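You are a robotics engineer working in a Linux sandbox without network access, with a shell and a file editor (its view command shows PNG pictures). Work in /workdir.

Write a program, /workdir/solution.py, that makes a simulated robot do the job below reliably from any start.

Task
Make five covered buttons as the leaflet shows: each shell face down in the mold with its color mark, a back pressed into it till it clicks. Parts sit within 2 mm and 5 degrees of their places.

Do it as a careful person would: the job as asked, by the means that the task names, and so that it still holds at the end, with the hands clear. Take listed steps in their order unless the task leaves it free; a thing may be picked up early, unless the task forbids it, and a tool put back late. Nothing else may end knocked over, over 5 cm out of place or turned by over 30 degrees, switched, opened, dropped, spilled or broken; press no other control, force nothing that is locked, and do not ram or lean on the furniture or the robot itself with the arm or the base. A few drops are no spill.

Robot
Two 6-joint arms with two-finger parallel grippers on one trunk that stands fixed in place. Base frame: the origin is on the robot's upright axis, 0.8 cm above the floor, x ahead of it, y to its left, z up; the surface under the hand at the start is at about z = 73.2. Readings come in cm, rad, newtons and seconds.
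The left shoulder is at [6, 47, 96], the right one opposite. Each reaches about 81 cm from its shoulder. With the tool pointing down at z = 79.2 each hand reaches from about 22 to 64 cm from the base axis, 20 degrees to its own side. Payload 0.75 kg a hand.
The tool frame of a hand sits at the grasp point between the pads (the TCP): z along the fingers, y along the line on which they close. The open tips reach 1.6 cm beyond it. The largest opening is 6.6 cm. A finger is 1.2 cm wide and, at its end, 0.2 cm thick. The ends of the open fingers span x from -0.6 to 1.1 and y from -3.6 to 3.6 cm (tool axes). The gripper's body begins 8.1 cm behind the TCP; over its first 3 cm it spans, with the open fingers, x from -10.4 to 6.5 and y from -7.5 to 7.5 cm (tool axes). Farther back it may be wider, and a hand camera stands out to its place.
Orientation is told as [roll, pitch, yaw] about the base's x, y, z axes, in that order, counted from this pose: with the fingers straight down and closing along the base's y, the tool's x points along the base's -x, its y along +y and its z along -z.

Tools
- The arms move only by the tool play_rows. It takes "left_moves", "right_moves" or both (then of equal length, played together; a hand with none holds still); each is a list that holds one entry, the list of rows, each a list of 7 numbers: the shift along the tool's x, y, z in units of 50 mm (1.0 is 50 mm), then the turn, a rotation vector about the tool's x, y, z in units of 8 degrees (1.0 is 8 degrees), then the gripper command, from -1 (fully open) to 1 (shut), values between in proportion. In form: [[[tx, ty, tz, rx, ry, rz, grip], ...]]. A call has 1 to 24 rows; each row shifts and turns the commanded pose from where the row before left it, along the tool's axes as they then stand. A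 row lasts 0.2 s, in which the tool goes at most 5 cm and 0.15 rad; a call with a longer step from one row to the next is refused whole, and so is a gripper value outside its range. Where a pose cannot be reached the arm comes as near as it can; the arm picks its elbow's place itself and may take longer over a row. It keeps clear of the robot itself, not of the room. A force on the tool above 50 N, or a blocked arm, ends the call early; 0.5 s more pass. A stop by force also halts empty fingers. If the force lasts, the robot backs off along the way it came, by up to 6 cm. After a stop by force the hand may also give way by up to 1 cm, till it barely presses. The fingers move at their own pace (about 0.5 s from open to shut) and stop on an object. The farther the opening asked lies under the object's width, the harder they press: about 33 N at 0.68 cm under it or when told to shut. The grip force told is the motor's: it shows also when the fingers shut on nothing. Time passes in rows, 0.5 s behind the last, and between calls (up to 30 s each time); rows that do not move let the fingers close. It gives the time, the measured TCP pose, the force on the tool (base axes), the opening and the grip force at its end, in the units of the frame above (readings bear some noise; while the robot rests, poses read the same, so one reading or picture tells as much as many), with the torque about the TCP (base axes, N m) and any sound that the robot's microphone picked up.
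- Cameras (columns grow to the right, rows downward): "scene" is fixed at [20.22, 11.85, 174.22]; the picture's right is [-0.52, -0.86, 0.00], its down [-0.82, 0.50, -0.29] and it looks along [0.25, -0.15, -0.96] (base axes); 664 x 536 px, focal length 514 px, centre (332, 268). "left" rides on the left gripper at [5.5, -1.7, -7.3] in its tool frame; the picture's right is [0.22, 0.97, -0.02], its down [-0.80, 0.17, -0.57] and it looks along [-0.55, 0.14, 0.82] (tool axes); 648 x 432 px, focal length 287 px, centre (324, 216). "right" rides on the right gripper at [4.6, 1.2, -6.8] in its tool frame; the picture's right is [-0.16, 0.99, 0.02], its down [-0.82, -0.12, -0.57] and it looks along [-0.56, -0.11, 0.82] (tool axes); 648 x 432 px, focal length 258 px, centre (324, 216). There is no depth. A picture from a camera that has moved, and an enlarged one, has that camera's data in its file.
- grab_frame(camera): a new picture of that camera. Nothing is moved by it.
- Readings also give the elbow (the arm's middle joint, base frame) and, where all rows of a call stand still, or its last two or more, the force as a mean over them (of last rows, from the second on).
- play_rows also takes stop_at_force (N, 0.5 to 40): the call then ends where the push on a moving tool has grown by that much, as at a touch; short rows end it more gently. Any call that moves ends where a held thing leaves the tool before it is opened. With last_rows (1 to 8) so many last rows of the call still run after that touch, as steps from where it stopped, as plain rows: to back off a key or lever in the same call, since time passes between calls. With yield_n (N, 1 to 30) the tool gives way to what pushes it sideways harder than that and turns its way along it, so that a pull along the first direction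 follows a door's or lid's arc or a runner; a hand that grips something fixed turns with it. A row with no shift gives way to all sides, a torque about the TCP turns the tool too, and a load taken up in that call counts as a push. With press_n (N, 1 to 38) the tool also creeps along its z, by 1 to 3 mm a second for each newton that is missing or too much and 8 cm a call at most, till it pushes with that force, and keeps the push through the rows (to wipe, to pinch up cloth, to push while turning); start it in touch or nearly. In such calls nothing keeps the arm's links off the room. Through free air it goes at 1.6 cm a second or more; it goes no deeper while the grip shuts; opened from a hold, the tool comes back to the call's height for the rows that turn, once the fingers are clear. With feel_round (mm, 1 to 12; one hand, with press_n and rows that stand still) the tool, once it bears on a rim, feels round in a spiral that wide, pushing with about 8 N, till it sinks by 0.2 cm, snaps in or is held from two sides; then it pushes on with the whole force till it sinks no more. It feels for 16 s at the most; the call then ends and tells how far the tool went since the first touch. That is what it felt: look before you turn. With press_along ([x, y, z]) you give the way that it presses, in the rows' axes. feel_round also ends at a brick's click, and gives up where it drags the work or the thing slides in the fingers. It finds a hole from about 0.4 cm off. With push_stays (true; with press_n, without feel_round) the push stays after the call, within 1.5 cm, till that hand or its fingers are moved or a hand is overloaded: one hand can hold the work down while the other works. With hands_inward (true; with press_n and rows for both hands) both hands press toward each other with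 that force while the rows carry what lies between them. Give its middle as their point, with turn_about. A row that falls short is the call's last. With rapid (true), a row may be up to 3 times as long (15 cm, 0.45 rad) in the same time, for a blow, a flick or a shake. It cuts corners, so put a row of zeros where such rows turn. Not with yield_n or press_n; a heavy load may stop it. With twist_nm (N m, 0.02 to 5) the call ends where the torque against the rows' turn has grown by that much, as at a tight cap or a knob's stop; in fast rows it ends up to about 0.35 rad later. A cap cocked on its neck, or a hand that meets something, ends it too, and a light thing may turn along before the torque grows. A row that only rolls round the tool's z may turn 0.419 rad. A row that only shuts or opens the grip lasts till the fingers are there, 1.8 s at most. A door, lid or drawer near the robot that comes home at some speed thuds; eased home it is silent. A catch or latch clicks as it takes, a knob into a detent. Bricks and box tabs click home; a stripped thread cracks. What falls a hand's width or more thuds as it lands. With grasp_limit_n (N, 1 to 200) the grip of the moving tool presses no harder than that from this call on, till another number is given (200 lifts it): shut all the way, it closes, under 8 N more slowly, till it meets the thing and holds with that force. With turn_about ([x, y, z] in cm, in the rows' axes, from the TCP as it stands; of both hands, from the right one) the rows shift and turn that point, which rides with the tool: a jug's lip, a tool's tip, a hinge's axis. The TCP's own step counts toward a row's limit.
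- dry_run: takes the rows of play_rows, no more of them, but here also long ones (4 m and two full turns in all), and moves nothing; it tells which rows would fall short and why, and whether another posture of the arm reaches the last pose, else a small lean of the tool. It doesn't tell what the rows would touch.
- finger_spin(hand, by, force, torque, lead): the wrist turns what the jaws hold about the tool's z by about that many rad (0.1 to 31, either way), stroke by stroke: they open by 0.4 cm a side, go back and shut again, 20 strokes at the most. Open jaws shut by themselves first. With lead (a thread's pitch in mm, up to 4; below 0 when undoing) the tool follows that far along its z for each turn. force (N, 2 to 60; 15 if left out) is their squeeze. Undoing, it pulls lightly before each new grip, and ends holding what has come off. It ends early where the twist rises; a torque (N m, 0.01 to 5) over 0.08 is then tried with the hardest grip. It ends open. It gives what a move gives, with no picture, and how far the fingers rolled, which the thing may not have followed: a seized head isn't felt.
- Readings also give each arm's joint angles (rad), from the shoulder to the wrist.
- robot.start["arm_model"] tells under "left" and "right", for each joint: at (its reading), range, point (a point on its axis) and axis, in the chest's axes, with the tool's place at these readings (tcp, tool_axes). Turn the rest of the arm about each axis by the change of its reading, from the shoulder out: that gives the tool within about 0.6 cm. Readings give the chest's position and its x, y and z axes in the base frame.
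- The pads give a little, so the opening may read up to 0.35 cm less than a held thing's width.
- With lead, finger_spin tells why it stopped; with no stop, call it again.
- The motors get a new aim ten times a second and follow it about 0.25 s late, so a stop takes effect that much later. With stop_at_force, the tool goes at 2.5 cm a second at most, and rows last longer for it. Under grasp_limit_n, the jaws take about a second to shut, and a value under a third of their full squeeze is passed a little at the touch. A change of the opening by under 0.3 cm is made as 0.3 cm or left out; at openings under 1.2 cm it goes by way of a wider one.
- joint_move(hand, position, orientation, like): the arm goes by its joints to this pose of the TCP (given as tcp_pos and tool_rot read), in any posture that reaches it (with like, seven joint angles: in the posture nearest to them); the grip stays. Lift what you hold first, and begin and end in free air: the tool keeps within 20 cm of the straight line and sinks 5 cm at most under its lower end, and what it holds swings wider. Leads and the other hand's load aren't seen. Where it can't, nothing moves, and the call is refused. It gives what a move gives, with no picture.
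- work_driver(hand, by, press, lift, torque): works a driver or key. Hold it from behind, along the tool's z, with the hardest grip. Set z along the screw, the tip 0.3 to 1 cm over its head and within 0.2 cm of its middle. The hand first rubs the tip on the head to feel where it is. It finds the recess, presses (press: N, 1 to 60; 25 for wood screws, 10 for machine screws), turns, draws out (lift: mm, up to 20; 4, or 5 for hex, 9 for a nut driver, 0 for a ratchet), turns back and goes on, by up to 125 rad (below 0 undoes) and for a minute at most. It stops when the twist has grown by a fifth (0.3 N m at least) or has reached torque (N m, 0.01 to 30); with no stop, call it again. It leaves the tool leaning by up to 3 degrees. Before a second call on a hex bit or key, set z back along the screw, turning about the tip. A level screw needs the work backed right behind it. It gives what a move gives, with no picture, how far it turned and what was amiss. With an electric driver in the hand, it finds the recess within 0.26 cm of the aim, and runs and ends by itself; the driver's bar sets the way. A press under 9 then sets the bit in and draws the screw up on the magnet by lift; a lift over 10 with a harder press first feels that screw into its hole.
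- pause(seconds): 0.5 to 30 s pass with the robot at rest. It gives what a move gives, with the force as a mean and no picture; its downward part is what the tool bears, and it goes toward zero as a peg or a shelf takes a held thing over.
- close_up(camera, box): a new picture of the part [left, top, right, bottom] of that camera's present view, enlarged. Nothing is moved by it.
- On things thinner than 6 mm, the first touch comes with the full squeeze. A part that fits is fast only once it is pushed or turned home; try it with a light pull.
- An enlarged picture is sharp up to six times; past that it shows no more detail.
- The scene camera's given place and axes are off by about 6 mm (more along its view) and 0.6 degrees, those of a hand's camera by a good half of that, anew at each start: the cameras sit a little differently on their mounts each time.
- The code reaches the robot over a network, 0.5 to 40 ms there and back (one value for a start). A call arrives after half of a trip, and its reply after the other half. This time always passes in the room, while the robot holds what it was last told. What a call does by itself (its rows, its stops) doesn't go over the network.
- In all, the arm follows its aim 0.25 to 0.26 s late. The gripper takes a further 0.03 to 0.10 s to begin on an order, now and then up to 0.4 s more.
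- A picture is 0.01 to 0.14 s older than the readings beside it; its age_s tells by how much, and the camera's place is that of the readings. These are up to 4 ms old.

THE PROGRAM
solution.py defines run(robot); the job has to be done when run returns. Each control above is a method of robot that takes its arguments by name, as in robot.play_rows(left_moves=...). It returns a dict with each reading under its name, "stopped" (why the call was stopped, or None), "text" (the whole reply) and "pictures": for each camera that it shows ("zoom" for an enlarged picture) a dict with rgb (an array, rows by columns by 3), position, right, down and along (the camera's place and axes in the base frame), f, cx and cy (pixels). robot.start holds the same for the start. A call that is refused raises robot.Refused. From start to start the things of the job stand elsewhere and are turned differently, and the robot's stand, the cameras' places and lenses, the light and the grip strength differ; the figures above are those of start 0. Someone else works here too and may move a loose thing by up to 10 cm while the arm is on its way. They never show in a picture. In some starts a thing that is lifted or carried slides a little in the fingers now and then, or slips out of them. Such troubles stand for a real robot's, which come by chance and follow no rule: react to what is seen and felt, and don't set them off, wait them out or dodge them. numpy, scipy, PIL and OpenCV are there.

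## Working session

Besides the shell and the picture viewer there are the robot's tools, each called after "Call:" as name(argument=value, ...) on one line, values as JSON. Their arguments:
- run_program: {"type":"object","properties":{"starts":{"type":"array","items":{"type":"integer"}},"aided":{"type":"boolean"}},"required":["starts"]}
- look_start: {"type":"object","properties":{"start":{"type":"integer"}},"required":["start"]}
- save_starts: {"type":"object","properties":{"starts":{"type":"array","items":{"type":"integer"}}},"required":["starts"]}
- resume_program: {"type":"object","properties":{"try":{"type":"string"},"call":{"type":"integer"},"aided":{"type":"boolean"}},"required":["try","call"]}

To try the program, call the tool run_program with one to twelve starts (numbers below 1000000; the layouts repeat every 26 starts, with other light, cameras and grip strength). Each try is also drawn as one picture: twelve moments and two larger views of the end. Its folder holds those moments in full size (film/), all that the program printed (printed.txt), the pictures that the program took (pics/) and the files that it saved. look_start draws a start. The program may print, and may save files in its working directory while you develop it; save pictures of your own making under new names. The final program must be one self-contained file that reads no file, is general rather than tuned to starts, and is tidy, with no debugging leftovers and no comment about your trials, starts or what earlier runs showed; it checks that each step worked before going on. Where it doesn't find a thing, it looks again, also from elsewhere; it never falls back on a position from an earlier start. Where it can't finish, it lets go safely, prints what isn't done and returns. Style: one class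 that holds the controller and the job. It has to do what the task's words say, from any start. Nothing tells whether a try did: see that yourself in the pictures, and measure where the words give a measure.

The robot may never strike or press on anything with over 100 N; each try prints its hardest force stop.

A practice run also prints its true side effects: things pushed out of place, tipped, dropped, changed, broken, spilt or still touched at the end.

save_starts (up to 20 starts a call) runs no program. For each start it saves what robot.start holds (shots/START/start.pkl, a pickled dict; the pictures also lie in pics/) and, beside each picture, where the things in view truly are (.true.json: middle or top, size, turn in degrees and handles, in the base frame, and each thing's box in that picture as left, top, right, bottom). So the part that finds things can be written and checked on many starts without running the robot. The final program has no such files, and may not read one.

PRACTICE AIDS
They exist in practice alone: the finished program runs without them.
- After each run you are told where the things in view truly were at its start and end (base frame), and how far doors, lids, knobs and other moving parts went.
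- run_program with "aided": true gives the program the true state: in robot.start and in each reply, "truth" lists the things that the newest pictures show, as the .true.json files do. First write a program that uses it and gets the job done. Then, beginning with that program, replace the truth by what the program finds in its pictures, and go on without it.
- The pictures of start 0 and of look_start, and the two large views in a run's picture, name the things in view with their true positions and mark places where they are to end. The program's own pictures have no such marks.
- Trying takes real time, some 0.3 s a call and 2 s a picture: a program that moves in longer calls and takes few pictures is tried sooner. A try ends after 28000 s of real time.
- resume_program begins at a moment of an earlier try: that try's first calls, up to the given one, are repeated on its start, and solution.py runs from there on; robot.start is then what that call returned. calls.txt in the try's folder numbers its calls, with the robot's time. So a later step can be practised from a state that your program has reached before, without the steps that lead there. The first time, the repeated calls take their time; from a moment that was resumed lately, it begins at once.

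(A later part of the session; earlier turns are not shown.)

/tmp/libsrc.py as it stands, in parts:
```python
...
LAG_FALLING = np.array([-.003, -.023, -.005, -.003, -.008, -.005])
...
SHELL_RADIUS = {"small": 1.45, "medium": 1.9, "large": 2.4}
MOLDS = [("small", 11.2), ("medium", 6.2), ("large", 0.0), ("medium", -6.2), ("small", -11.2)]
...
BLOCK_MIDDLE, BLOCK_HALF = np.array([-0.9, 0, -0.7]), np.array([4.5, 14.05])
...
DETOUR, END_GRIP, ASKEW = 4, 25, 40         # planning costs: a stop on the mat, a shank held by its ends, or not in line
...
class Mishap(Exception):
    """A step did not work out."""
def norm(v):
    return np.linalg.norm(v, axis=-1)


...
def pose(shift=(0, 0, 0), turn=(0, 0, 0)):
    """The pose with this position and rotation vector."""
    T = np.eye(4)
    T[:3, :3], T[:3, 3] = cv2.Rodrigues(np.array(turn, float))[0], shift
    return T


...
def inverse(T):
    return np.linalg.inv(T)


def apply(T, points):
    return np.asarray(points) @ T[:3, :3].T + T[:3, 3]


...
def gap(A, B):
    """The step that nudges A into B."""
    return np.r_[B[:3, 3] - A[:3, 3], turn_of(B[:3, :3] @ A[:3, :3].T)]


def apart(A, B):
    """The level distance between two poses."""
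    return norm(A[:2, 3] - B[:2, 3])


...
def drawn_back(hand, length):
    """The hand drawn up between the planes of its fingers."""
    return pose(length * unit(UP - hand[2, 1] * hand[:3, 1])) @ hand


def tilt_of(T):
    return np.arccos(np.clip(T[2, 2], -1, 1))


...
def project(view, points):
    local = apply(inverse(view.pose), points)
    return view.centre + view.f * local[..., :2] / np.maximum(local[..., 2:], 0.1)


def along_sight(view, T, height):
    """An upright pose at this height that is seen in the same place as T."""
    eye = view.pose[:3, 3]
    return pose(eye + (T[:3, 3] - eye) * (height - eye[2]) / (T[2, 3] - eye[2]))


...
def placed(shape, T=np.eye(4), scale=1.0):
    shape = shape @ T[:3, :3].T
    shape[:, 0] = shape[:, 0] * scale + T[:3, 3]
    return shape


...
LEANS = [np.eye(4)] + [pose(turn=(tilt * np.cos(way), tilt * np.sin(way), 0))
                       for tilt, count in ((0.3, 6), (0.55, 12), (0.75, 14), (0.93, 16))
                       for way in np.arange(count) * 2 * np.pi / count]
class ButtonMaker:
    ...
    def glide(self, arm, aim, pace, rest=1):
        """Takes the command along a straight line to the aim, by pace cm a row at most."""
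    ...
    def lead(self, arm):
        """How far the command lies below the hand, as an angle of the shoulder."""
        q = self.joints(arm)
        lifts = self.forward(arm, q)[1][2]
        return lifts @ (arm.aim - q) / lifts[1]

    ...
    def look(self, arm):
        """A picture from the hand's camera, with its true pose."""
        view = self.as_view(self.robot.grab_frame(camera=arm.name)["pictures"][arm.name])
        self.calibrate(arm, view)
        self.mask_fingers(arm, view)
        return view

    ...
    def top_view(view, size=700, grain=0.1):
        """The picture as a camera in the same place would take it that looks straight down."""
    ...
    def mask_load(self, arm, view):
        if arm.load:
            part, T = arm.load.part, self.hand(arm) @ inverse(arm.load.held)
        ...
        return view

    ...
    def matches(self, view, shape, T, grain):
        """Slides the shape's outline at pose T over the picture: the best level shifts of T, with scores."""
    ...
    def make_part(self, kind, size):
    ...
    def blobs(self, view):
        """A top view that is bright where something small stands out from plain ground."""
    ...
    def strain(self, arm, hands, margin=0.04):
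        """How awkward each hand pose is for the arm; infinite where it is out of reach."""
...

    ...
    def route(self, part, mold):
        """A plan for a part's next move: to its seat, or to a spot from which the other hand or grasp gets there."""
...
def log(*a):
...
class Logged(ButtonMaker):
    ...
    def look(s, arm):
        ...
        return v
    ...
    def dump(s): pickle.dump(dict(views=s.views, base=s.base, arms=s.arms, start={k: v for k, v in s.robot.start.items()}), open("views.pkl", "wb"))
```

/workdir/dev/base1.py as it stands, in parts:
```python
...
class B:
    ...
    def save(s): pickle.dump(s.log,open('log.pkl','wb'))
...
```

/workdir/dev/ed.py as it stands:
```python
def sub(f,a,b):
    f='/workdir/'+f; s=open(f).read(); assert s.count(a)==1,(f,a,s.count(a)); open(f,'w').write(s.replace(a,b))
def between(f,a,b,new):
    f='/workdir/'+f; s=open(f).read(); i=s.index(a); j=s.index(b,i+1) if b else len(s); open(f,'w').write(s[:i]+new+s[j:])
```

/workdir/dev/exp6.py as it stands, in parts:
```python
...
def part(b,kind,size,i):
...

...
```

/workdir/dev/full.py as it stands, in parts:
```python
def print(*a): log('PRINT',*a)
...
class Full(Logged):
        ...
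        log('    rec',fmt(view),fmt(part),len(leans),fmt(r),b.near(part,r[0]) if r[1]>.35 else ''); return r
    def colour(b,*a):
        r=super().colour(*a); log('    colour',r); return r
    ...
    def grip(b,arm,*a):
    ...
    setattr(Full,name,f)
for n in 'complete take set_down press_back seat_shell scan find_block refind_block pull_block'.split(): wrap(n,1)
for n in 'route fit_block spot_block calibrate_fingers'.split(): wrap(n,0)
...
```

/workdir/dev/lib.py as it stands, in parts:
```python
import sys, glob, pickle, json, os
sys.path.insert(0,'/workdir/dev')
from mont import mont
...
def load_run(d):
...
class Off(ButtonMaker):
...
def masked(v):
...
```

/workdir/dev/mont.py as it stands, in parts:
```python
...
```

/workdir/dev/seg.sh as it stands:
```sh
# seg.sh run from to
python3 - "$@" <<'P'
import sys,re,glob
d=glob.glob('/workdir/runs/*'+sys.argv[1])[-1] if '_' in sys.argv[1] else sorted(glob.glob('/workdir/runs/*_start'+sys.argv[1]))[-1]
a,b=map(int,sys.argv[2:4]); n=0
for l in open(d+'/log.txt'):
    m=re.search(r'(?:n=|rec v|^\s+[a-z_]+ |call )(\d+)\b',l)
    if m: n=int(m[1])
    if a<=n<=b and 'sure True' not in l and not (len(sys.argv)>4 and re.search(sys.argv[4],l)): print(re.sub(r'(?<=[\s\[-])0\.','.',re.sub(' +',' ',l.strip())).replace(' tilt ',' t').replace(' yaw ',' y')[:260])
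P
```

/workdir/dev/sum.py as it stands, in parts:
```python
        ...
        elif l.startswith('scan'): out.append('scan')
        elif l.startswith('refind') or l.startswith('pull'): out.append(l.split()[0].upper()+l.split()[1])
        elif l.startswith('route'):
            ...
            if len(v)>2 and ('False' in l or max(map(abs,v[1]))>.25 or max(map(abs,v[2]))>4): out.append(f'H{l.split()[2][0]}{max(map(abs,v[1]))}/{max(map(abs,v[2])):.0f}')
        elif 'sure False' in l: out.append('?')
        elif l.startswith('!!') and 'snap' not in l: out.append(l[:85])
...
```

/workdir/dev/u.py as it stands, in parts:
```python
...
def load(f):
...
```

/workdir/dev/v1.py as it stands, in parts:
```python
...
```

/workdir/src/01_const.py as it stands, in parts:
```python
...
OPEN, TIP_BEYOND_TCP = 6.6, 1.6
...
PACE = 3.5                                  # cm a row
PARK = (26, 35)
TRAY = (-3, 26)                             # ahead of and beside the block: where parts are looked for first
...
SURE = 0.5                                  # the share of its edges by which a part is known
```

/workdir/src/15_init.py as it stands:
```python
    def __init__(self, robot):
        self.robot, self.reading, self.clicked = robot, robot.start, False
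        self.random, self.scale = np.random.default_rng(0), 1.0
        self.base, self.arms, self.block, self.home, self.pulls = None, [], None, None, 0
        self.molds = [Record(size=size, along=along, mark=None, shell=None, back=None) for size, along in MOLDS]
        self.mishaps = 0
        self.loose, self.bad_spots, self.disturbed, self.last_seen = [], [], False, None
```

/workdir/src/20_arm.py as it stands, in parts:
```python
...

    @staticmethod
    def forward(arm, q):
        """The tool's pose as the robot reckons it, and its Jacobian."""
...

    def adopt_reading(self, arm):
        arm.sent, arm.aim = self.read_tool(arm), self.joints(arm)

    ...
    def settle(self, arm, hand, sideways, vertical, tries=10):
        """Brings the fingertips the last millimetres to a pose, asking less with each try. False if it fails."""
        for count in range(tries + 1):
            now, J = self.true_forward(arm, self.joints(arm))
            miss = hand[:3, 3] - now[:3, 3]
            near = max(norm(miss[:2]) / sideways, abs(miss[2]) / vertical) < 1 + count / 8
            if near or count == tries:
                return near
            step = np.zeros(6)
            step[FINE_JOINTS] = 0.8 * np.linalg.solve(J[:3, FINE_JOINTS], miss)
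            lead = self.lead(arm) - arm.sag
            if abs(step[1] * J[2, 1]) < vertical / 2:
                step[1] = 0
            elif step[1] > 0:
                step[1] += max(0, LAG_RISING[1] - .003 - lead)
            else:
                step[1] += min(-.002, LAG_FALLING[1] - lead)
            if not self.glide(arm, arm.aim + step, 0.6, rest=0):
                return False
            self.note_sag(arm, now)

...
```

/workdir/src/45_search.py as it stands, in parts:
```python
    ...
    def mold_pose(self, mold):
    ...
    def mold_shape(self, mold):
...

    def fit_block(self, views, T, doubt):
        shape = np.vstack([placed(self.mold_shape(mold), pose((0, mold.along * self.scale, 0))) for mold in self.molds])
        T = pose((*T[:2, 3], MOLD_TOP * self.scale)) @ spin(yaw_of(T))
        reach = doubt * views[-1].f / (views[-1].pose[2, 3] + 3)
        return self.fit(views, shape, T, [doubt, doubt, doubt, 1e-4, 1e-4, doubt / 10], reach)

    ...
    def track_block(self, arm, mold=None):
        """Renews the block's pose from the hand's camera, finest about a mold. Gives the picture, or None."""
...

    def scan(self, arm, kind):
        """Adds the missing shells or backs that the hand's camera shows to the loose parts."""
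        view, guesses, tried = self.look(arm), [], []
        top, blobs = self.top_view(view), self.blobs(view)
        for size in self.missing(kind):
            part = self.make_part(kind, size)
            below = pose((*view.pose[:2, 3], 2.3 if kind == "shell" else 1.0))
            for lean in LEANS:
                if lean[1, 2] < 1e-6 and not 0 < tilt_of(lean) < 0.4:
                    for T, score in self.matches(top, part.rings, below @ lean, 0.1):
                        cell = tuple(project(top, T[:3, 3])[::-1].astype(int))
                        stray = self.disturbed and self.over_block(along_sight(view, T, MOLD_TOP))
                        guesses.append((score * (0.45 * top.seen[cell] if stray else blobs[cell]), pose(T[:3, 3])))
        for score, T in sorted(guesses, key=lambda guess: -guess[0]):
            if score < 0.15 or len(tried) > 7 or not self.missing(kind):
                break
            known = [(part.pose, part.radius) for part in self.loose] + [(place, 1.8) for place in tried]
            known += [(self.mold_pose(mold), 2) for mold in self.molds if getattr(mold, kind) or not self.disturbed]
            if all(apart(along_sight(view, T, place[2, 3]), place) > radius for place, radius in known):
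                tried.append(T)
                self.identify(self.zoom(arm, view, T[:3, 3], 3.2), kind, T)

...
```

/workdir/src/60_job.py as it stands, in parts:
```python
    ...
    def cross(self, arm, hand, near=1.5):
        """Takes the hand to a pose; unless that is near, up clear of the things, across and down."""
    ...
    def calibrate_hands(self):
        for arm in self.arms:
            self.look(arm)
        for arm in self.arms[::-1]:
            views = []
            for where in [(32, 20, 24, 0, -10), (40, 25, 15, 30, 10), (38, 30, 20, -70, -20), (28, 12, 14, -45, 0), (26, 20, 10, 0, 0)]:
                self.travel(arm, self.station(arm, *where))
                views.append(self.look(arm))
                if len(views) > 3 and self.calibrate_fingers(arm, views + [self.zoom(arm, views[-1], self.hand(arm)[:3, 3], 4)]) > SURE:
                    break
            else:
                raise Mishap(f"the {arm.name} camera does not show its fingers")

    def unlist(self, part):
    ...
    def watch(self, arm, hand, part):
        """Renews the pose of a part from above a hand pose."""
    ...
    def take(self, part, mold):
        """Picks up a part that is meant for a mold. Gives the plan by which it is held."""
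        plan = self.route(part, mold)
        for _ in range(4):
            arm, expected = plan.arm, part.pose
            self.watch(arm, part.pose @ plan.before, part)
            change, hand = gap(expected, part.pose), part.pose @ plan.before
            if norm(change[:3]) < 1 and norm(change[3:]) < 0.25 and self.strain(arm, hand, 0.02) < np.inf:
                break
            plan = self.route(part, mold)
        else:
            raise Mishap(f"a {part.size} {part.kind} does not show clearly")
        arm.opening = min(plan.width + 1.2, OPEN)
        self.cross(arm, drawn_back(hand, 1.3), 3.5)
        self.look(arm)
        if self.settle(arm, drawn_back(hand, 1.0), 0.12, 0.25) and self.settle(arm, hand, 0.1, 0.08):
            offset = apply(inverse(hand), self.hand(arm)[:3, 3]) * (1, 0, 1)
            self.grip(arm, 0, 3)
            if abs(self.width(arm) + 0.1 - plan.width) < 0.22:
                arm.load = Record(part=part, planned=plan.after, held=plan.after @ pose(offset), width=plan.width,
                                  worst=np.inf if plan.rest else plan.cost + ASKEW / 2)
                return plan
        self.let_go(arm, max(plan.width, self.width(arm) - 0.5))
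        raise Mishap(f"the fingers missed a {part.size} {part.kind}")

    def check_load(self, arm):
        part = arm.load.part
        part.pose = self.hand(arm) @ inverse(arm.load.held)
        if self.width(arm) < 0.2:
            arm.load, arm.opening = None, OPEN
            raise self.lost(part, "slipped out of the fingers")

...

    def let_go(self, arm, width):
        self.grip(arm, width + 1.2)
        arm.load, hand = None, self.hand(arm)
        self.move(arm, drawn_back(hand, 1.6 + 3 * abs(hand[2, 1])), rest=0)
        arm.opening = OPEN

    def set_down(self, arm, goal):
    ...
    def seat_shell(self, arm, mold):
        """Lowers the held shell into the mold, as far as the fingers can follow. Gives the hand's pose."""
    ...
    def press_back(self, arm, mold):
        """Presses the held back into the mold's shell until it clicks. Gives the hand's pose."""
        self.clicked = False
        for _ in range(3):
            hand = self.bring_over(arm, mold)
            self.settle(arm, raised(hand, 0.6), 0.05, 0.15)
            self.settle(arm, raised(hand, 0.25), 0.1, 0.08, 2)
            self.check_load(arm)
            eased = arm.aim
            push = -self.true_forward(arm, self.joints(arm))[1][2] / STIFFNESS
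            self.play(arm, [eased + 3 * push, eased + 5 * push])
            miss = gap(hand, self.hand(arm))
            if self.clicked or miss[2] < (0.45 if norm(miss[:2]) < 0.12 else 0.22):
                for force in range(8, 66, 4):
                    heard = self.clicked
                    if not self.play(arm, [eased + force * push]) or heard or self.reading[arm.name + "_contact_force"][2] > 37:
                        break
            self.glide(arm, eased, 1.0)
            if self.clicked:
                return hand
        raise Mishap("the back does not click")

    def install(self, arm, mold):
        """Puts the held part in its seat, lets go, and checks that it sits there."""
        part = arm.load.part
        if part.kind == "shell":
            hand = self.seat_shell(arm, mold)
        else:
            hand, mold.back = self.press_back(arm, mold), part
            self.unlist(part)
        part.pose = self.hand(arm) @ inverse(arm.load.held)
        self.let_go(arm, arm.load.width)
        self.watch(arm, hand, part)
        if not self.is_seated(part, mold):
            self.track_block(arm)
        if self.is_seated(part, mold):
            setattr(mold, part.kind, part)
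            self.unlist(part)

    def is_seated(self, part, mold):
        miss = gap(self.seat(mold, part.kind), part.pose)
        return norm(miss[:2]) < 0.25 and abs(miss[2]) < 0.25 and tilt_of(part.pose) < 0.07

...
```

View /tmp/m.png

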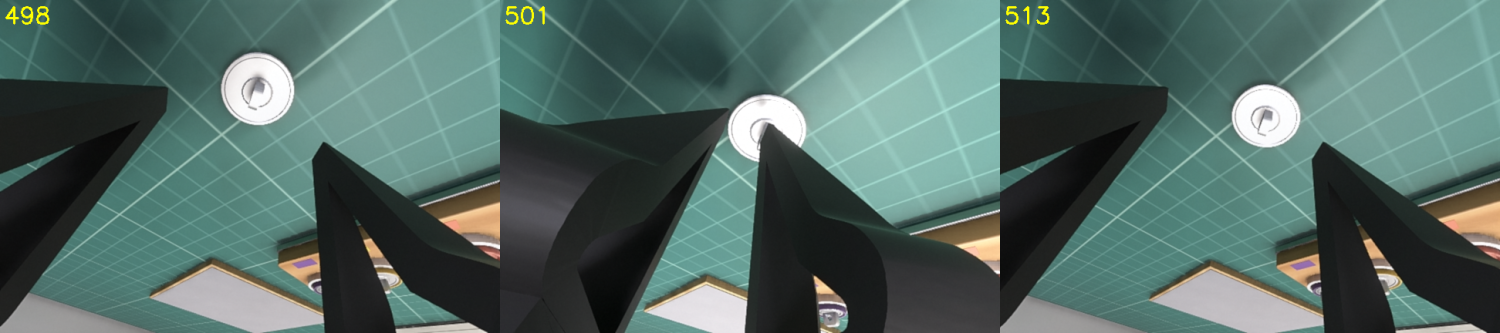

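```bash
cd /workdir && cat > /tmp/e.py <<'E'
import sys; sys.path.insert(0,'/workdir/dev')
from ed import *
sub('src/20_arm.py','''            if near or count == tries:
''','''            if near or count == tries or miss[2] < 0 and self.pressure(arm) > TOUCH:
''')
sub('src/20_arm.py','''    def adopt_reading(''','''    def pressure(self, arm):
        return self.reading[arm.name + "_contact_force"][2]

    def adopt_reading(''')
sub('src/01_const.py','PARK = (26, 35)','TOUCH, HARDEST_PRESS = 10, 37               # N\nPARK = (26, 35)')
sub('src/60_job.py','self.reading[arm.name + "_contact_force"][2] > 37','self.pressure(arm) > HARDEST_PRESS')
sub('src/45_search.py','''    def fit_block(self, views, T, doubt):
        shape = np.vstack([placed(self.mold_shape(mold), pose((0, mold.along * self.scale, 0))) for mold in self.molds])
''','''    def block_shape(self, origin=0):
        return np.vstack([placed(self.mold_shape(m), pose((0, (m.along - origin) * self.scale, 0))) for m in self.molds])

    def fit_block(self, views, T, doubt):
''')
sub('src/45_search.py','return self.fit(views, shape, T, [doubt','return self.fit(views, self.block_shape(), T, [doubt')
sub('src/45_search.py','''    @staticmethod
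    def turned_alike''','''    def stays(self, arm, shape, T):
        """False if a new picture tells that a shape is no longer at pose T."""
        found, share = self.fit([self.mask_load(arm, self.look(arm))], shape, T, [0.1] * 3 + [0.005] * 3, 2)
        return not 0 < share < 0.6 * SURE and apart(found, T) < 0.2

    @staticmethod
    def turned_alike''')
between('src/60_job.py','''        plan = self.route(part, mold)
        for _ in range(4):''','''        if self.settle(arm, drawn_back(hand, 1.0)''','''        plan = self.route(part, mold)
        for count in range(6):
            arm, expected = plan.arm, part.pose
            self.watch(arm, part.pose @ plan.before, part)
            change, hand = gap(expected, part.pose), part.pose @ plan.before
            if norm(change[:3]) > 1 or norm(change[3:]) > 0.25 or self.strain(arm, hand, 0.02) == np.inf:
                plan = self.route(part, mold)
                continue
            arm.opening = min(plan.width + 1.2, OPEN)
            self.cross(arm, drawn_back(hand, 1.3), 3.5)
            if self.stays(arm, part.body, part.pose) or count > 1:
                break
        else:
            raise Mishap(f"a {part.size} {part.kind} does not show clearly")
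''')
sub('src/60_job.py','''        for _ in range(4):
            expected = self.release_pose''','''        for count in range(5):
            expected = self.release_pose''')
sub('src/60_job.py','''                self.look(arm)
                return hand
''','''                if self.stays(arm, self.block_shape(mold.along), self.mold_pose(mold)) or count > 2:
                    return hand
''')
sub('dev/full.py','''    def colour(b,*a):''','''    def stays(b,arm,shape,T):
        r=super().stays(arm,shape,T); log('    stays',b.robot.n,r,'block' if arm.load else 'part',b.lastfit[1],gap(T,b.lastfit[0])[:3]); return r
    def fit(b,*a):
        b.lastfit=super().fit(*a); return b.lastfit
    def colour(b,*a):''')
sub('dev/sum.py','''        elif 'sure False' in l''','''        elif l.startswith('stays') and 'False' in l: out.append('~'+l[6:].replace('False ',''))
        elif 'sure False' in l''')
E
python3 /tmp/e.py; sh dev/seg.sh 29 109 150 'colour' | cut -c1-120 | grep -v ' 1 (.* \.[0-3][0-9])$' | head -40; sh dev/seg.sh 29 206 245 'colour' | cut -c1-120 | grep -E 'scan|true' | head
```

```text
rec v109 small shell 1 ([ 45.56 -13.71 3.33] y-121.3 t.8 .78) true [ 45. -13.5] d2.9 y143 t0
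SEATED small shell mold-11.2 [-.05 .06 .01] y-120.3 t.0
complete n=109 t=116 cpu=21 mold11.2 back
scan n=112 t=123 cpu=21 right back
rec v114 medium back 1 ([ 45.83 -36.89 1.42] y108.8 t.1 .72) true [ 45.37 -36.65] d3.2 y108 t0
rec v115 small back 49 ([ 37.23 -37.16 1.78] y114.7 t32.9 .36) true [ 37.22 -37.28] d3.2 y115 t39
rec v115 medium back 49 ([ 37.73 -37.32 1.32] y115.0 t38.4 .70) true [ 37.22 -37.28] d3.2 y115 t39
rec v115 large back 49 ([ 37.53 -37.69 -.24] y141.6 t38.8 .22)
rec v116 small back 1 ([ 58.84 -34.15 1.11] y134.6 t.1 .38) true [ 58.15 -33.79] d4.2 y-46 t0
rec v116 large back 1 ([ 58.59 -34.07 1.38] y134.9 t.2 .71) true [ 58.15 -33.79] d4.2 y-46 t0
rec v117 small back 49 ([ 70.88 -48.45 1.11] y8.7 t58.1 .30)
rec v118 small back 49 ([ 71.62 -40.1 1.26] y154.4 t.7 .26)
rec v119 small back 1 ([ 63.69 -26.13 1.36] y105.0 t.2 .67) true [ 63.24 -25.79] d2.3 y-75 t0
rec v120 small back 49 ([ 70.94 -46.52 .76] y75.6 t16.7 .29)
rec v121 small back 49 ([ 73.93 -39.38 .91] y58.9 t41.6 .26)
scan n=122 t=154 cpu=50 right back
rec v124 small back 49 ([ 37.32 -37.63 .81] y113.1 t33.9 .38) true [ 37.22 -37.28] d3.2 y115 t39
rec v125 small back 49 ([ 71.75 -40.98 .9 ] y157.0 t5.3 .22)
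rec v126 small back 49 ([ 70.29 -46.3 1.24] y74.0 t21.4 .26)
rec v127 small back 49 ([ 70.47 -49.43 1.35] y-1.2 t43.4 .28)
rec v128 small back 49 ([ 40.8 -14.22 3.2 ] y94.3 t21.2 .19)
rec v129 small back 49 ([ 40.8 -16.14 3.45] y173.0 t31.3 .26)
rec v130 small back 49 ([ 68.49 -18.97 1.14] y3.9 t4.0 .26)
rec v131 small back 49 ([ 73.8 -39.01 .9 ] y83.0 t25.7 .27)
scan n=132 t=184 cpu=77 right back
rec v134 small back 49 ([ 71.85 -40.94 .74] y45.8 t6.5 .13)
rec v135 small back 49 ([ 75.6 -36.12 .87] y130.0 t26.5 .32)
rec v136 small back 49 ([ 74.03 -39.1 .77] y99.6 t6.7 .23)
rec v137 small back 49 ([ 77.92 -36.28 1.1 ] y155.2 t10.9 .17)
rec v138 small back 49 ([ 48.05 -16.16 1.19] y138.3 t16.8 .13)
rec v139 small back 49 ([ 70.58 -46.91 .94] y83.1 t26.9 .21)
rec v140 small back 49 ([ 71.53 -42.98 1. ] y159.2 t18.3 .22)
take n=140 t=184 cpu=97 small back mold11.2
route 140 small back mold11.2 -> plan(right 24.5 w0.5 pitch-25 skew32 z0.42 rest=True)
rec v144 small back 1 ([ 63.8 -26.14 1.37] y105.8 t.4 .71) true [ 63.24 -25.79] d2.3 y-75 t0
settle 149 3 [-.01 -.12 .33] Fz -5.70
rec v206 small back 1 ([45.55 8.81 3.37] y-97.6 t.2 .73) true [45.05 9.09] d2.3 y-98 t0
scan n=208 t=278 cpu=105 right back
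rec v211 small back 49 ([ 37.11 -37.16 1.86] y115.6 t32.4 .37) true [ 37.1 -37.37] d3.2 y115 t38
scan n=217 t=300 cpu=126 right back
scan n=227 t=333 cpu=156 right back
scan n=236 t=355 cpu=172 right back
rec v238 small back 1 ([ 51.99 -36.32 1.48] y123.3 t.4 .74) true [ 51.5 -36.04] d2.3 y124 t0
rec v242 small back 1 ([ 52.01 -36.34 1.35] y123.9 t.2 .70) true [ 51.5 -36.04] d2.3 y124 t0
```

```bash
cd /workdir/dev && sh seg.sh 5 99 260 'colour' | cut -c1-120 | grep -E 'scan|small back.*\.[5-9][0-9]\) true' | head -20; python3 v1.py ../runs/029_start29 113,123,133 3
```

```text
scan n=102 t=110 cpu=16 right back
rec v105 small back 1 ([ 36.42 -34.52 .47] y92.0 t.1 .76) true [ 35.38 -35.31] d2.2 y-89 t0
scan n=112 t=149 cpu=54 right back
scan n=122 t=182 cpu=83 right back
rec v135 small back 1 ([ 36.43 -34.61 .38] y91.9 t.2 .78) true [ 35.38 -35.31] d2.2 y-89 t0
rec v155 small back 1 ([26.86 -6.49 .37] y89.9 t.2 .73) true [26.24 -7.07] d2.2 y-91 t0
rec v161 small back 1 ([26.86 -6.42 .37] y90.2 t.1 .79) true [26.24 -7.07] d2.2 y-91 t0
rec v200 small back 1 ([45.58 7.95 3.15] y90.2 t.4 .77) true [45.23 6.97] d2.2 y-91 t0
scan n=202 t=273 cpu=113 right back
scan n=212 t=302 cpu=141 right back
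scan n=222 t=337 cpu=172 right back
scan n=232 t=372 cpu=202 right back
scan n=239 t=392 cpu=219 right back
rec v245 small back 1 ([ 56.11 -36.87 1.4 ] y83.5 t.2 .73) true [ 55.04 -37.99] d2.2 y82 t0
rec v249 small back 1 ([ 56.14 -36.96 1.35] y82.9 t.2 .81) true [ 55.04 -37.99] d2.2 y82 t0
```

View /tmp/m.png

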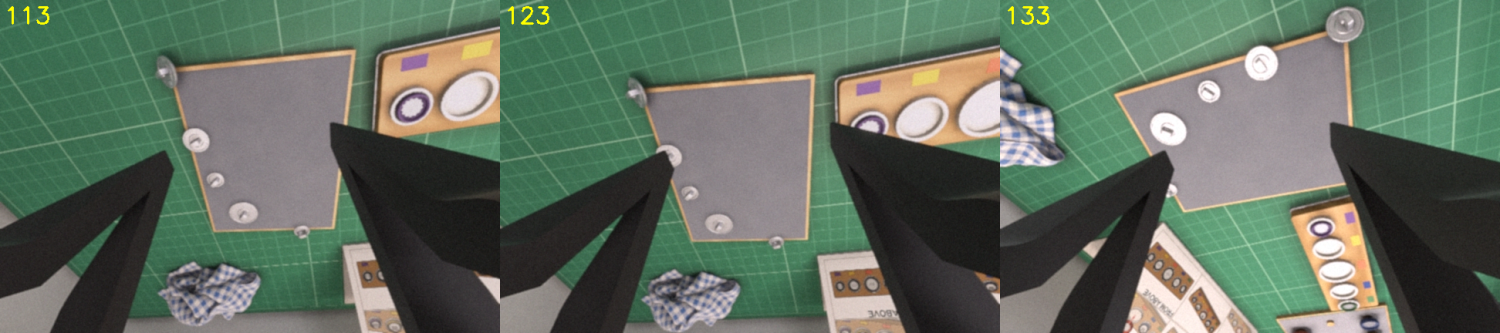

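```bash
cd /workdir/dev && cat > t_cand.py <<'E'
from lib import *
ims=[]
for run,n,at,sc in (('029_start29',113,(52,-36.3,1.35),1.005),('029_start29',133,(52,-36.3,1.35),1.005),('029_start5',103,(56.1,-36.95,1.35),.938)):
    D,V=load_run('../runs/'+run); v=masked(V[n]); o=Off(sc); top,bl=o.top_view(v),o.blobs(v); p=o.make_part('back','small')
    c=project(top,np.array(at)); print(n,'blob',bl[int(c[1]),int(c[0])])
    below=pose((*v.pose[:2,3],1.0))
    print([(np.round(T[:2,3]).astype(int).tolist(),round(float(s),2),round(float(bl[tuple(project(top, T[:3, 3])[::-1].astype(int))]),2)) for T,s in o.matches(top,p.rings,below,.1)])
    ims.append(np.vstack([cv2.resize(top.rgb[100:600,100:600],(400,400)),cv2.resize(np.dstack([np.clip(bl[100:600,100:600]*255,0,255).astype(np.uint8)]*3),(400,400))]))
Image.fromarray(np.hstack(ims)).save('/tmp/m.png')
E
python3 t_cand.py
```

```text
113 blob 0.12998141835876498
[([47, -13], 0.86, 0.23), ([47, -37], 0.53, 0.55), ([74, -17], 0.53, -0.11), ([65, -26], 0.51, 0.38), ([64, -26], 0.49, 0.33), ([52, -37], 0.46, 0.13), ([37, -37], 0.41, 0.59), ([71, -46], 0.4, 0.41), ([73, -38], 0.4, 0.36), ([51, -9], 0.4, -0.44), ([44, -39], 0.39, 0.14), ([71, -47], 0.39, 0.43)]
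133 blob 0.22246755804031484
[([46, -12], 0.91, 0.27), ([52, -36], 0.6, 0.22), ([47, -37], 0.44, 0.58), ([72, -45], 0.44, 0.19), ([41, -12], 0.44, -0.02), ([42, -42], 0.44, -0.29), ([37, -38], 0.43, 0.58), ([75, -8], 0.41, 0.16), ([74, -43], 0.4, 0.2), ([34, -25], 0.38, -0.04), ([76, -8], 0.38, 0.17), ([57, -20], 0.38, 0.14)]
103 blob 0.15818427655026865
[([36, -34], 0.71, 0.51), ([46, -12], 0.7, -0.12), ([49, -39], 0.56, 0.23), ([37, -27], 0.51, 0.59), ([37, -28], 0.49, 0.62), ([56, -37], 0.49, 0.19), ([71, -43], 0.48, 0.32), ([71, -47], 0.47, 0.43), ([72, -41], 0.46, 0.41), ([73, -54], 0.45, -0.18), ([30, -56], 0.44, -0.02), ([71, -46], 0.43, 0.42)]
```

View /tmp/m.png

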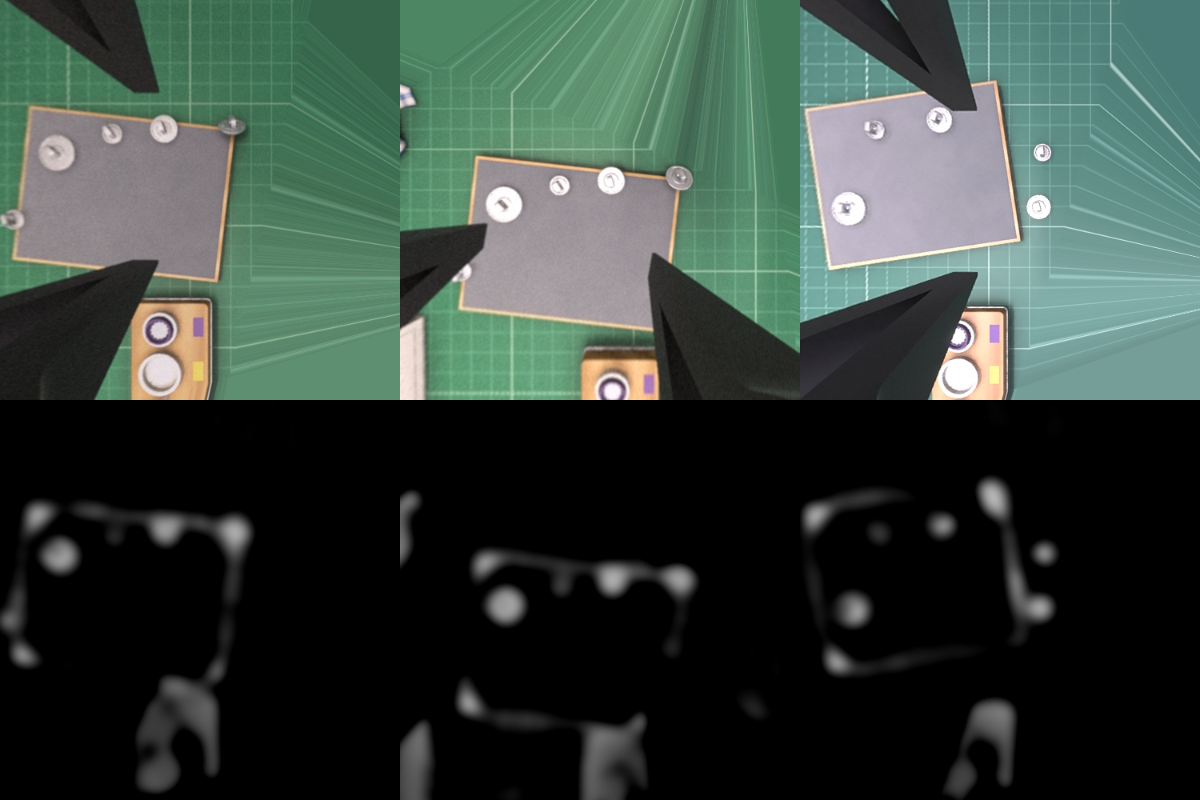

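```bash
cd /workdir/dev && cat > t_cand2.py <<'E'
from lib import *
import re
def el(k): return cv2.getStructuringElement(cv2.MORPH_ELLIPSE,(k,k))
def blobs(o,view,close,sat,sig,wide):
    top = o.top_view(view, 350, 0.2)
    odd = np.abs(np.log((top.rgb + 15.0) / (cv2.medianBlur(top.rgb, 45) + 15.0))).max(axis=2)
    odd = np.minimum(cv2.blur(odd, (2, 2)) / sat, 1) * top.seen
    if close: odd=cv2.morphologyEx(odd,cv2.MORPH_CLOSE,el(close))
    solid = cv2.morphologyEx(odd, cv2.MORPH_OPEN, el(7))
    around = cv2.GaussianBlur(solid, (0, 0), wide) / (cv2.GaussianBlur(top.seen, (0, 0), wide) + 0.01)
    return cv2.resize(cv2.GaussianBlur(solid, (0, 0), sig) - around, None, fx=2, fy=2)
VAR=[(0,.3,4,20),(3,.3,3,20),(5,.3,3,20),(5,.2,3,20),(5,.25,2,14),(3,.2,2,14)]
out=[]
for d in sorted(glob.glob('../runs/02[279]_*')):
    L=open(d+'/log.txt').read(); D,V=load_run(d); sc=float(re.search(r'END (\S+)',L)[1])
    ms=list(re.finditer(r'scan n=(\d+) .* (\w+)\n',L))
    for m in [m for m in ms if m[2]=='back'][:3]+[m for m in ms if m[2]=='shell'][:1]:
        b=re.findall(r'fit_block.*-> \(\[(.*?)\]',L[:m.start()])[-1]; b=np.array(b.split(),float)
        v=masked(V[int(m[1])+1]); kind=m[2]; o=Off(sc); top=o.top_view(v); B=[blobs(o,v,*a) for a in VAR]; G=[]
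        tr=[t for t in v.truth if 'button '+kind in t['name']]
        blk=[t for t in D['start']['truth'] if t['name']=='mold block'][0]; off=b+(BLOCK_MIDDLE*sc)-apply(D['base'],blk['centre']); off[2]=0
        P=[apply(D['base'],t['centre'])+off for t in tr]; P=[np.r_[p[:2],1.2 if kind=='back' else 2.8] for p in P if abs(p[1]-b[1])>13]
        P=[p for p in P if (lambda c: np.all((c>12)&(c<(636,420))) and not v.hidden[int(c[1])-6:int(c[1])+6,int(c[0])-6:int(c[0])+6].any())(project(v,p))]
        for size in SHELL_RADIUS:
            part=o.make_part(kind,size); below = pose((*v.pose[:2, 3], 2.3 if kind == "shell" else 1.0))
            for lean in LEANS:
                if lean[1, 2] < 1e-6 and not 0 < tilt_of(lean) < 0.4:
                    for T, score in o.matches(top, part.rings, below @ lean, 0.1):
                        cell = tuple(project(top, T[:3, 3])[::-1].astype(int))
                        if min(norm(along_sight(v,T,2.9)[:2,3]-b[:2]-(0,a*sc)) for _,a in MOLDS)>2:
                            G.append([*along_sight(v,T,1.2 if kind=='back' else 2.8)[:2,3],score,tilt_of(lean),part.radius,*[x[cell] for x in B]])
        out.append((d,v.n,kind,np.array(P),np.array(G)))
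pickle.dump(out,open('/tmp/cand.pkl','wb'))
E
python3 t_cand2.py; cat > t_cand3.py <<'E'
import pickle,numpy as np
out=pickle.load(open('/tmp/cand.pkl','rb'))
def ev(f,kind):
    R=[];S=[]
    for d,n,k,P,G in out:
        if k!=kind or not len(P): continue
        s=f(G); tried=[]; false=0; rank=np.full(len(P),30); sc=np.zeros(len(P))
        for i in np.argsort(-s):
            if all(np.hypot(*(G[i,:2]-t))>1.8 for t in tried):
                tried.append(G[i,:2]); dd=np.hypot(*(P[:,:2]-G[i,:2]).T)
                if dd.min()<1.6 and rank[dd.argmin()]==30: rank[dd.argmin()]=false; sc[dd.argmin()]=s[i]
                else: false+=1
                if false>20: break
        R+=list(rank); S+=list(sc)
    R=np.array(R); return f'n{len(R)} >0:{(R>0).sum()} >2:{(R>2).sum()} >5:{(R>5).sum()} >15:{(R>15).sum()} s{np.round(np.percentile(S,[2,5,50]),2)}'
for v in range(6):
    for a,b in ((0,0),(.25,.15),(.3,.4)):
        f=lambda G:np.maximum(G[:,2]-a,0)*(G[:,5+v]+b)
        print(v,a,b,ev(f,'back'),'|',ev(f,'shell'))
E
python3 t_cand3.py
```

```text
0 0 0 n198 >0:69 >2:46 >5:28 >15:7 s[0.05 0.11 0.33] | n84 >0:1 >2:0 >5:0 >15:0 s[0.3  0.32 0.46]
0 0.25 0.15 n198 >0:67 >2:43 >5:20 >15:0 s[0.07 0.09 0.25] | n84 >0:0 >2:0 >5:0 >15:0 s[0.28 0.3  0.39]
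0 0.3 0.4 n198 >0:75 >2:46 >5:24 >15:2 s[0.11 0.13 0.31] | n84 >0:1 >2:0 >5:0 >15:0 s[0.37 0.39 0.48]
1 0 0 n198 >0:32 >2:14 >5:8 >15:0 s[0.15 0.2  0.4 ] | n84 >0:6 >2:0 >5:0 >15:0 s[0.29 0.31 0.48]
1 0.25 0.15 n198 >0:41 >2:25 >5:11 >15:0 s[0.11 0.14 0.3 ] | n84 >0:3 >2:0 >5:0 >15:0 s[0.27 0.3  0.43]
1 0.3 0.4 n198 >0:48 >2:33 >5:14 >15:1 s[0.14 0.17 0.34] | n84 >0:3 >2:0 >5:0 >15:0 s[0.37 0.38 0.53]
2 0 0 n198 >0:16 >2:3 >5:3 >15:0 s[0.21 0.25 0.41] | n84 >0:7 >2:0 >5:0 >15:0 s[0.27 0.29 0.47]
2 0.25 0.15 n198 >0:23 >2:12 >5:5 >15:0 s[0.13 0.17 0.31] | n84 >0:3 >2:0 >5:0 >15:0 s[0.26 0.29 0.42]
2 0.3 0.4 n198 >0:44 >2:20 >5:9 >15:1 s[0.15 0.19 0.35] | n84 >0:3 >2:0 >5:0 >15:0 s[0.36 0.38 0.52]
3 0 0 n198 >0:10 >2:0 >5:0 >15:0 s[0.24 0.26 0.38] | n84 >0:22 >2:3 >5:1 >15:0 s[0.21 0.23 0.4 ]
3 0.25 0.15 n198 >0:12 >2:5 >5:4 >15:0 s[0.16 0.18 0.29] | n84 >0:4 >2:0 >5:0 >15:0 s[0.23 0.24 0.37]
3 0.3 0.4 n198 >0:34 >2:12 >5:6 >15:1 s[0.16 0.2  0.34] | n84 >0:3 >2:0 >5:0 >15:0 s[0.32 0.34 0.48]
4 0 0 n198 >0:12 >2:0 >5:0 >15:0 s[0.24 0.26 0.37] | n84 >0:34 >2:14 >5:5 >15:0 s[0.16 0.18 0.42]
4 0.25 0.15 n198 >0:10 >2:4 >5:3 >15:0 s[0.15 0.18 0.29] | n84 >0:9 >2:0 >5:0 >15:0 s[0.19 0.21 0.38]
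4 0.3 0.4 n198 >0:29 >2:12 >5:5 >15:1 s[0.15 0.2  0.34] | n84 >0:4 >2:0 >5:0 >15:0 s[0.3  0.31 0.48]
5 0 0 n198 >0:13 >2:3 >5:1 >15:0 s[0.19 0.23 0.36] | n84 >0:37 >2:20 >5:7 >15:0 s[0.14 0.17 0.39]
5 0.25 0.15 n198 >0:15 >2:4 >5:3 >15:0 s[0.14 0.16 0.28] | n84 >0:8 >2:1 >5:0 >15:0 s[0.19 0.2  0.37]
5 0.3 0.4 n198 >0:31 >2:14 >5:4 >15:0 s[0.15 0.19 0.33] | n84 >0:5 >2:0 >5:0 >15:0 s[0.3  0.3  0.47]
```

```bash
cd /workdir/dev && sed -i 's/for v in range(6)/for v in (3,)/; s/((0,0),(.25,.15),(.3,.4))/((.15,0),(.25,0),(.15,.05),(.2,.1),(.1,.1))/' t_cand3.py && python3 t_cand3.py
```

```text
3 0.15 0 n198 >0:8 >2:3 >5:0 >15:0 s[0.18 0.19 0.29] | n84 >0:11 >2:1 >5:0 >15:0 s[0.17 0.19 0.33]
3 0.25 0 n198 >0:10 >2:4 >5:2 >15:0 s[0.13 0.14 0.23] | n84 >0:5 >2:0 >5:0 >15:0 s[0.14 0.16 0.28]
3 0.15 0.05 n198 >0:7 >2:3 >5:0 >15:0 s[0.2  0.21 0.32] | n84 >0:5 >2:0 >5:0 >15:0 s[0.2  0.22 0.37]
3 0.2 0.1 n198 >0:9 >2:4 >5:2 >15:0 s[0.18 0.2  0.31] | n84 >0:4 >2:0 >5:0 >15:0 s[0.22 0.23 0.37]
3 0.1 0.1 n198 >0:7 >2:3 >5:0 >15:0 s[0.25 0.26 0.38] | n84 >0:5 >2:0 >5:0 >15:0 s[0.25 0.27 0.43]
```

```bash
cd /workdir && cat > /tmp/e.py <<'E'
import sys; sys.path.insert(0,'/workdir/dev')
from ed import *
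between('src/45_search.py','        odd = np.minimum(cv2.blur','    def scan(','''        solid = np.minimum(cv2.blur(odd, (2, 2)) / 0.2, 1) * top.seen
        for operation, width in ((cv2.MORPH_CLOSE, 5), (cv2.MORPH_OPEN, 7)):
            solid = cv2.morphologyEx(solid, operation, cv2.getStructuringElement(cv2.MORPH_ELLIPSE, (width, width)))
        around = cv2.GaussianBlur(solid, (0, 0), 20) / (cv2.GaussianBlur(top.seen, (0, 0), 20) + 0.01)
        return cv2.resize(cv2.GaussianBlur(solid, (0, 0), 3) - around + 0.1, None, fx=2, fy=2)

''')
sub('src/45_search.py','(score * (0.45 * top.seen','((score - 0.1) * (0.55 * top.seen')
sub('src/45_search.py','if score < 0.15 or','if score < 0.18 or')
sub('src/15_init.py','self.home, self.pulls = None, [], None, None, 0','self.home = None, [], None, None')
sub('src/60_job.py','''    def let_go(self, arm, width):
''','''    def let_go(self, arm, width):
        """Takes the arm's weight off the fingers, opens them and draws them up."""
        aim = arm.aim.copy()
        aim[1] += min(0, arm.sag + 0.6 * LAG_FALLING[1] - self.lead(arm))
        self.glide(arm, aim, 1.5, rest=0)
''')
between('src/60_job.py','        if self.settle(arm, drawn_back(hand, 1.0)','    def check_load','''        if self.reach_down(arm, hand):
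            offset = apply(inverse(hand), self.hand(arm)[:3, 3]) * (1, 0, 1)
            self.grip(arm, 0, 3)
            if abs(self.width(arm) + 0.1 - plan.width) < 0.22:
                arm.load = Record(part=part, planned=plan.after, held=plan.after @ pose(offset), width=plan.width,
                                  worst=np.inf if plan.rest else plan.cost + ASKEW / 2)
                return plan
        self.let_go(arm, max(plan.width, self.width(arm) - 0.5))
        raise Mishap(f"the fingers missed a {part.size} {part.kind}")

    def hover(self, arm, hand, width):
        """Takes the fingers to just above a hand pose, opened for something of this width."""
        arm.opening = min(width + 1.2, OPEN)
        self.cross(arm, drawn_back(hand, 1.3), 3.5)

    def reach_down(self, arm, hand):
        return self.settle(arm, drawn_back(hand, 1.0), 0.12, 0.25) and self.settle(arm, hand, 0.1, 0.08)

''')
sub('src/60_job.py','''            arm.opening = min(plan.width + 1.2, OPEN)
            self.cross(arm, drawn_back(hand, 1.3), 3.5)
''','''            self.hover(arm, hand, plan.width)
''')
between('src/60_job.py','    def install(','    def is_seated','''    def straighten(self, arm, hand, part, width):
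        """Shuts the fingers once more on a pressed back, which turns its shank into line with them."""
        self.hover(arm, hand, width)
        if self.stays(arm, part.body, part.pose) and self.reach_down(arm, hand):
            self.grip(arm, 0, 3)
        self.let_go(arm, width)
        self.watch(arm, hand, part)

    def install(self, arm, mold):
        """Puts the held part in its seat, lets go, and checks that it sits there."""
        load, part = arm.load, arm.load.part
        if part.kind == "shell":
            hand = self.seat_shell(arm, mold)
        else:
            hand, mold.back = self.press_back(arm, mold), part
            self.unlist(part)
        meant = part.pose = hand @ inverse(load.held)
        self.let_go(arm, load.width)
        self.watch(arm, hand, part)
        miss = gap(meant, part.pose)
        if mold.back and 0.06 < abs(miss[5]) < 0.5:
            self.straighten(arm, pose((*miss[:2], 0.1)) @ hand, part, load.width)
        if not self.is_seated(part, mold):
            self.track_block(arm)
        if self.is_seated(part, mold):
            setattr(mold, part.kind, part)
            self.unlist(part)

''')
sub('dev/full.py',"refind_block pull_block'","refind_block straighten'")
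sub('dev/sum.py',"l.startswith('pull')","l.startswith('straighten')")
E
python3 /tmp/e.py; sh dev/build.sh dev/full.py; python3 - <<'E'
from PIL import Image, ImageDraw; import glob,os
fs=[]
for d,a,b in (('105',0.66,0.9),('117',0.73,0.9)):
    f=sorted(glob.glob(f'/workdir/runs/023_start{d}/pics/*zoom*.png')); n=int(os.path.basename(f[-1])[:3]); fs+=[x for x in f if a*n<int(os.path.basename(x)[:3])<b*n]
m=Image.new('RGB',(8*180,(len(fs)+7)//8*120))
for i,x in enumerate(fs):
    im=Image.open(x).convert('RGB').resize((180,120)); ImageDraw.Draw(im).text((2,2),os.path.basename(x)[:3],fill='yellow'); m.paste(im,(i%8*180,i//8*120))
m.save('/tmp/m.png')
E
```

```text
(no output)
```

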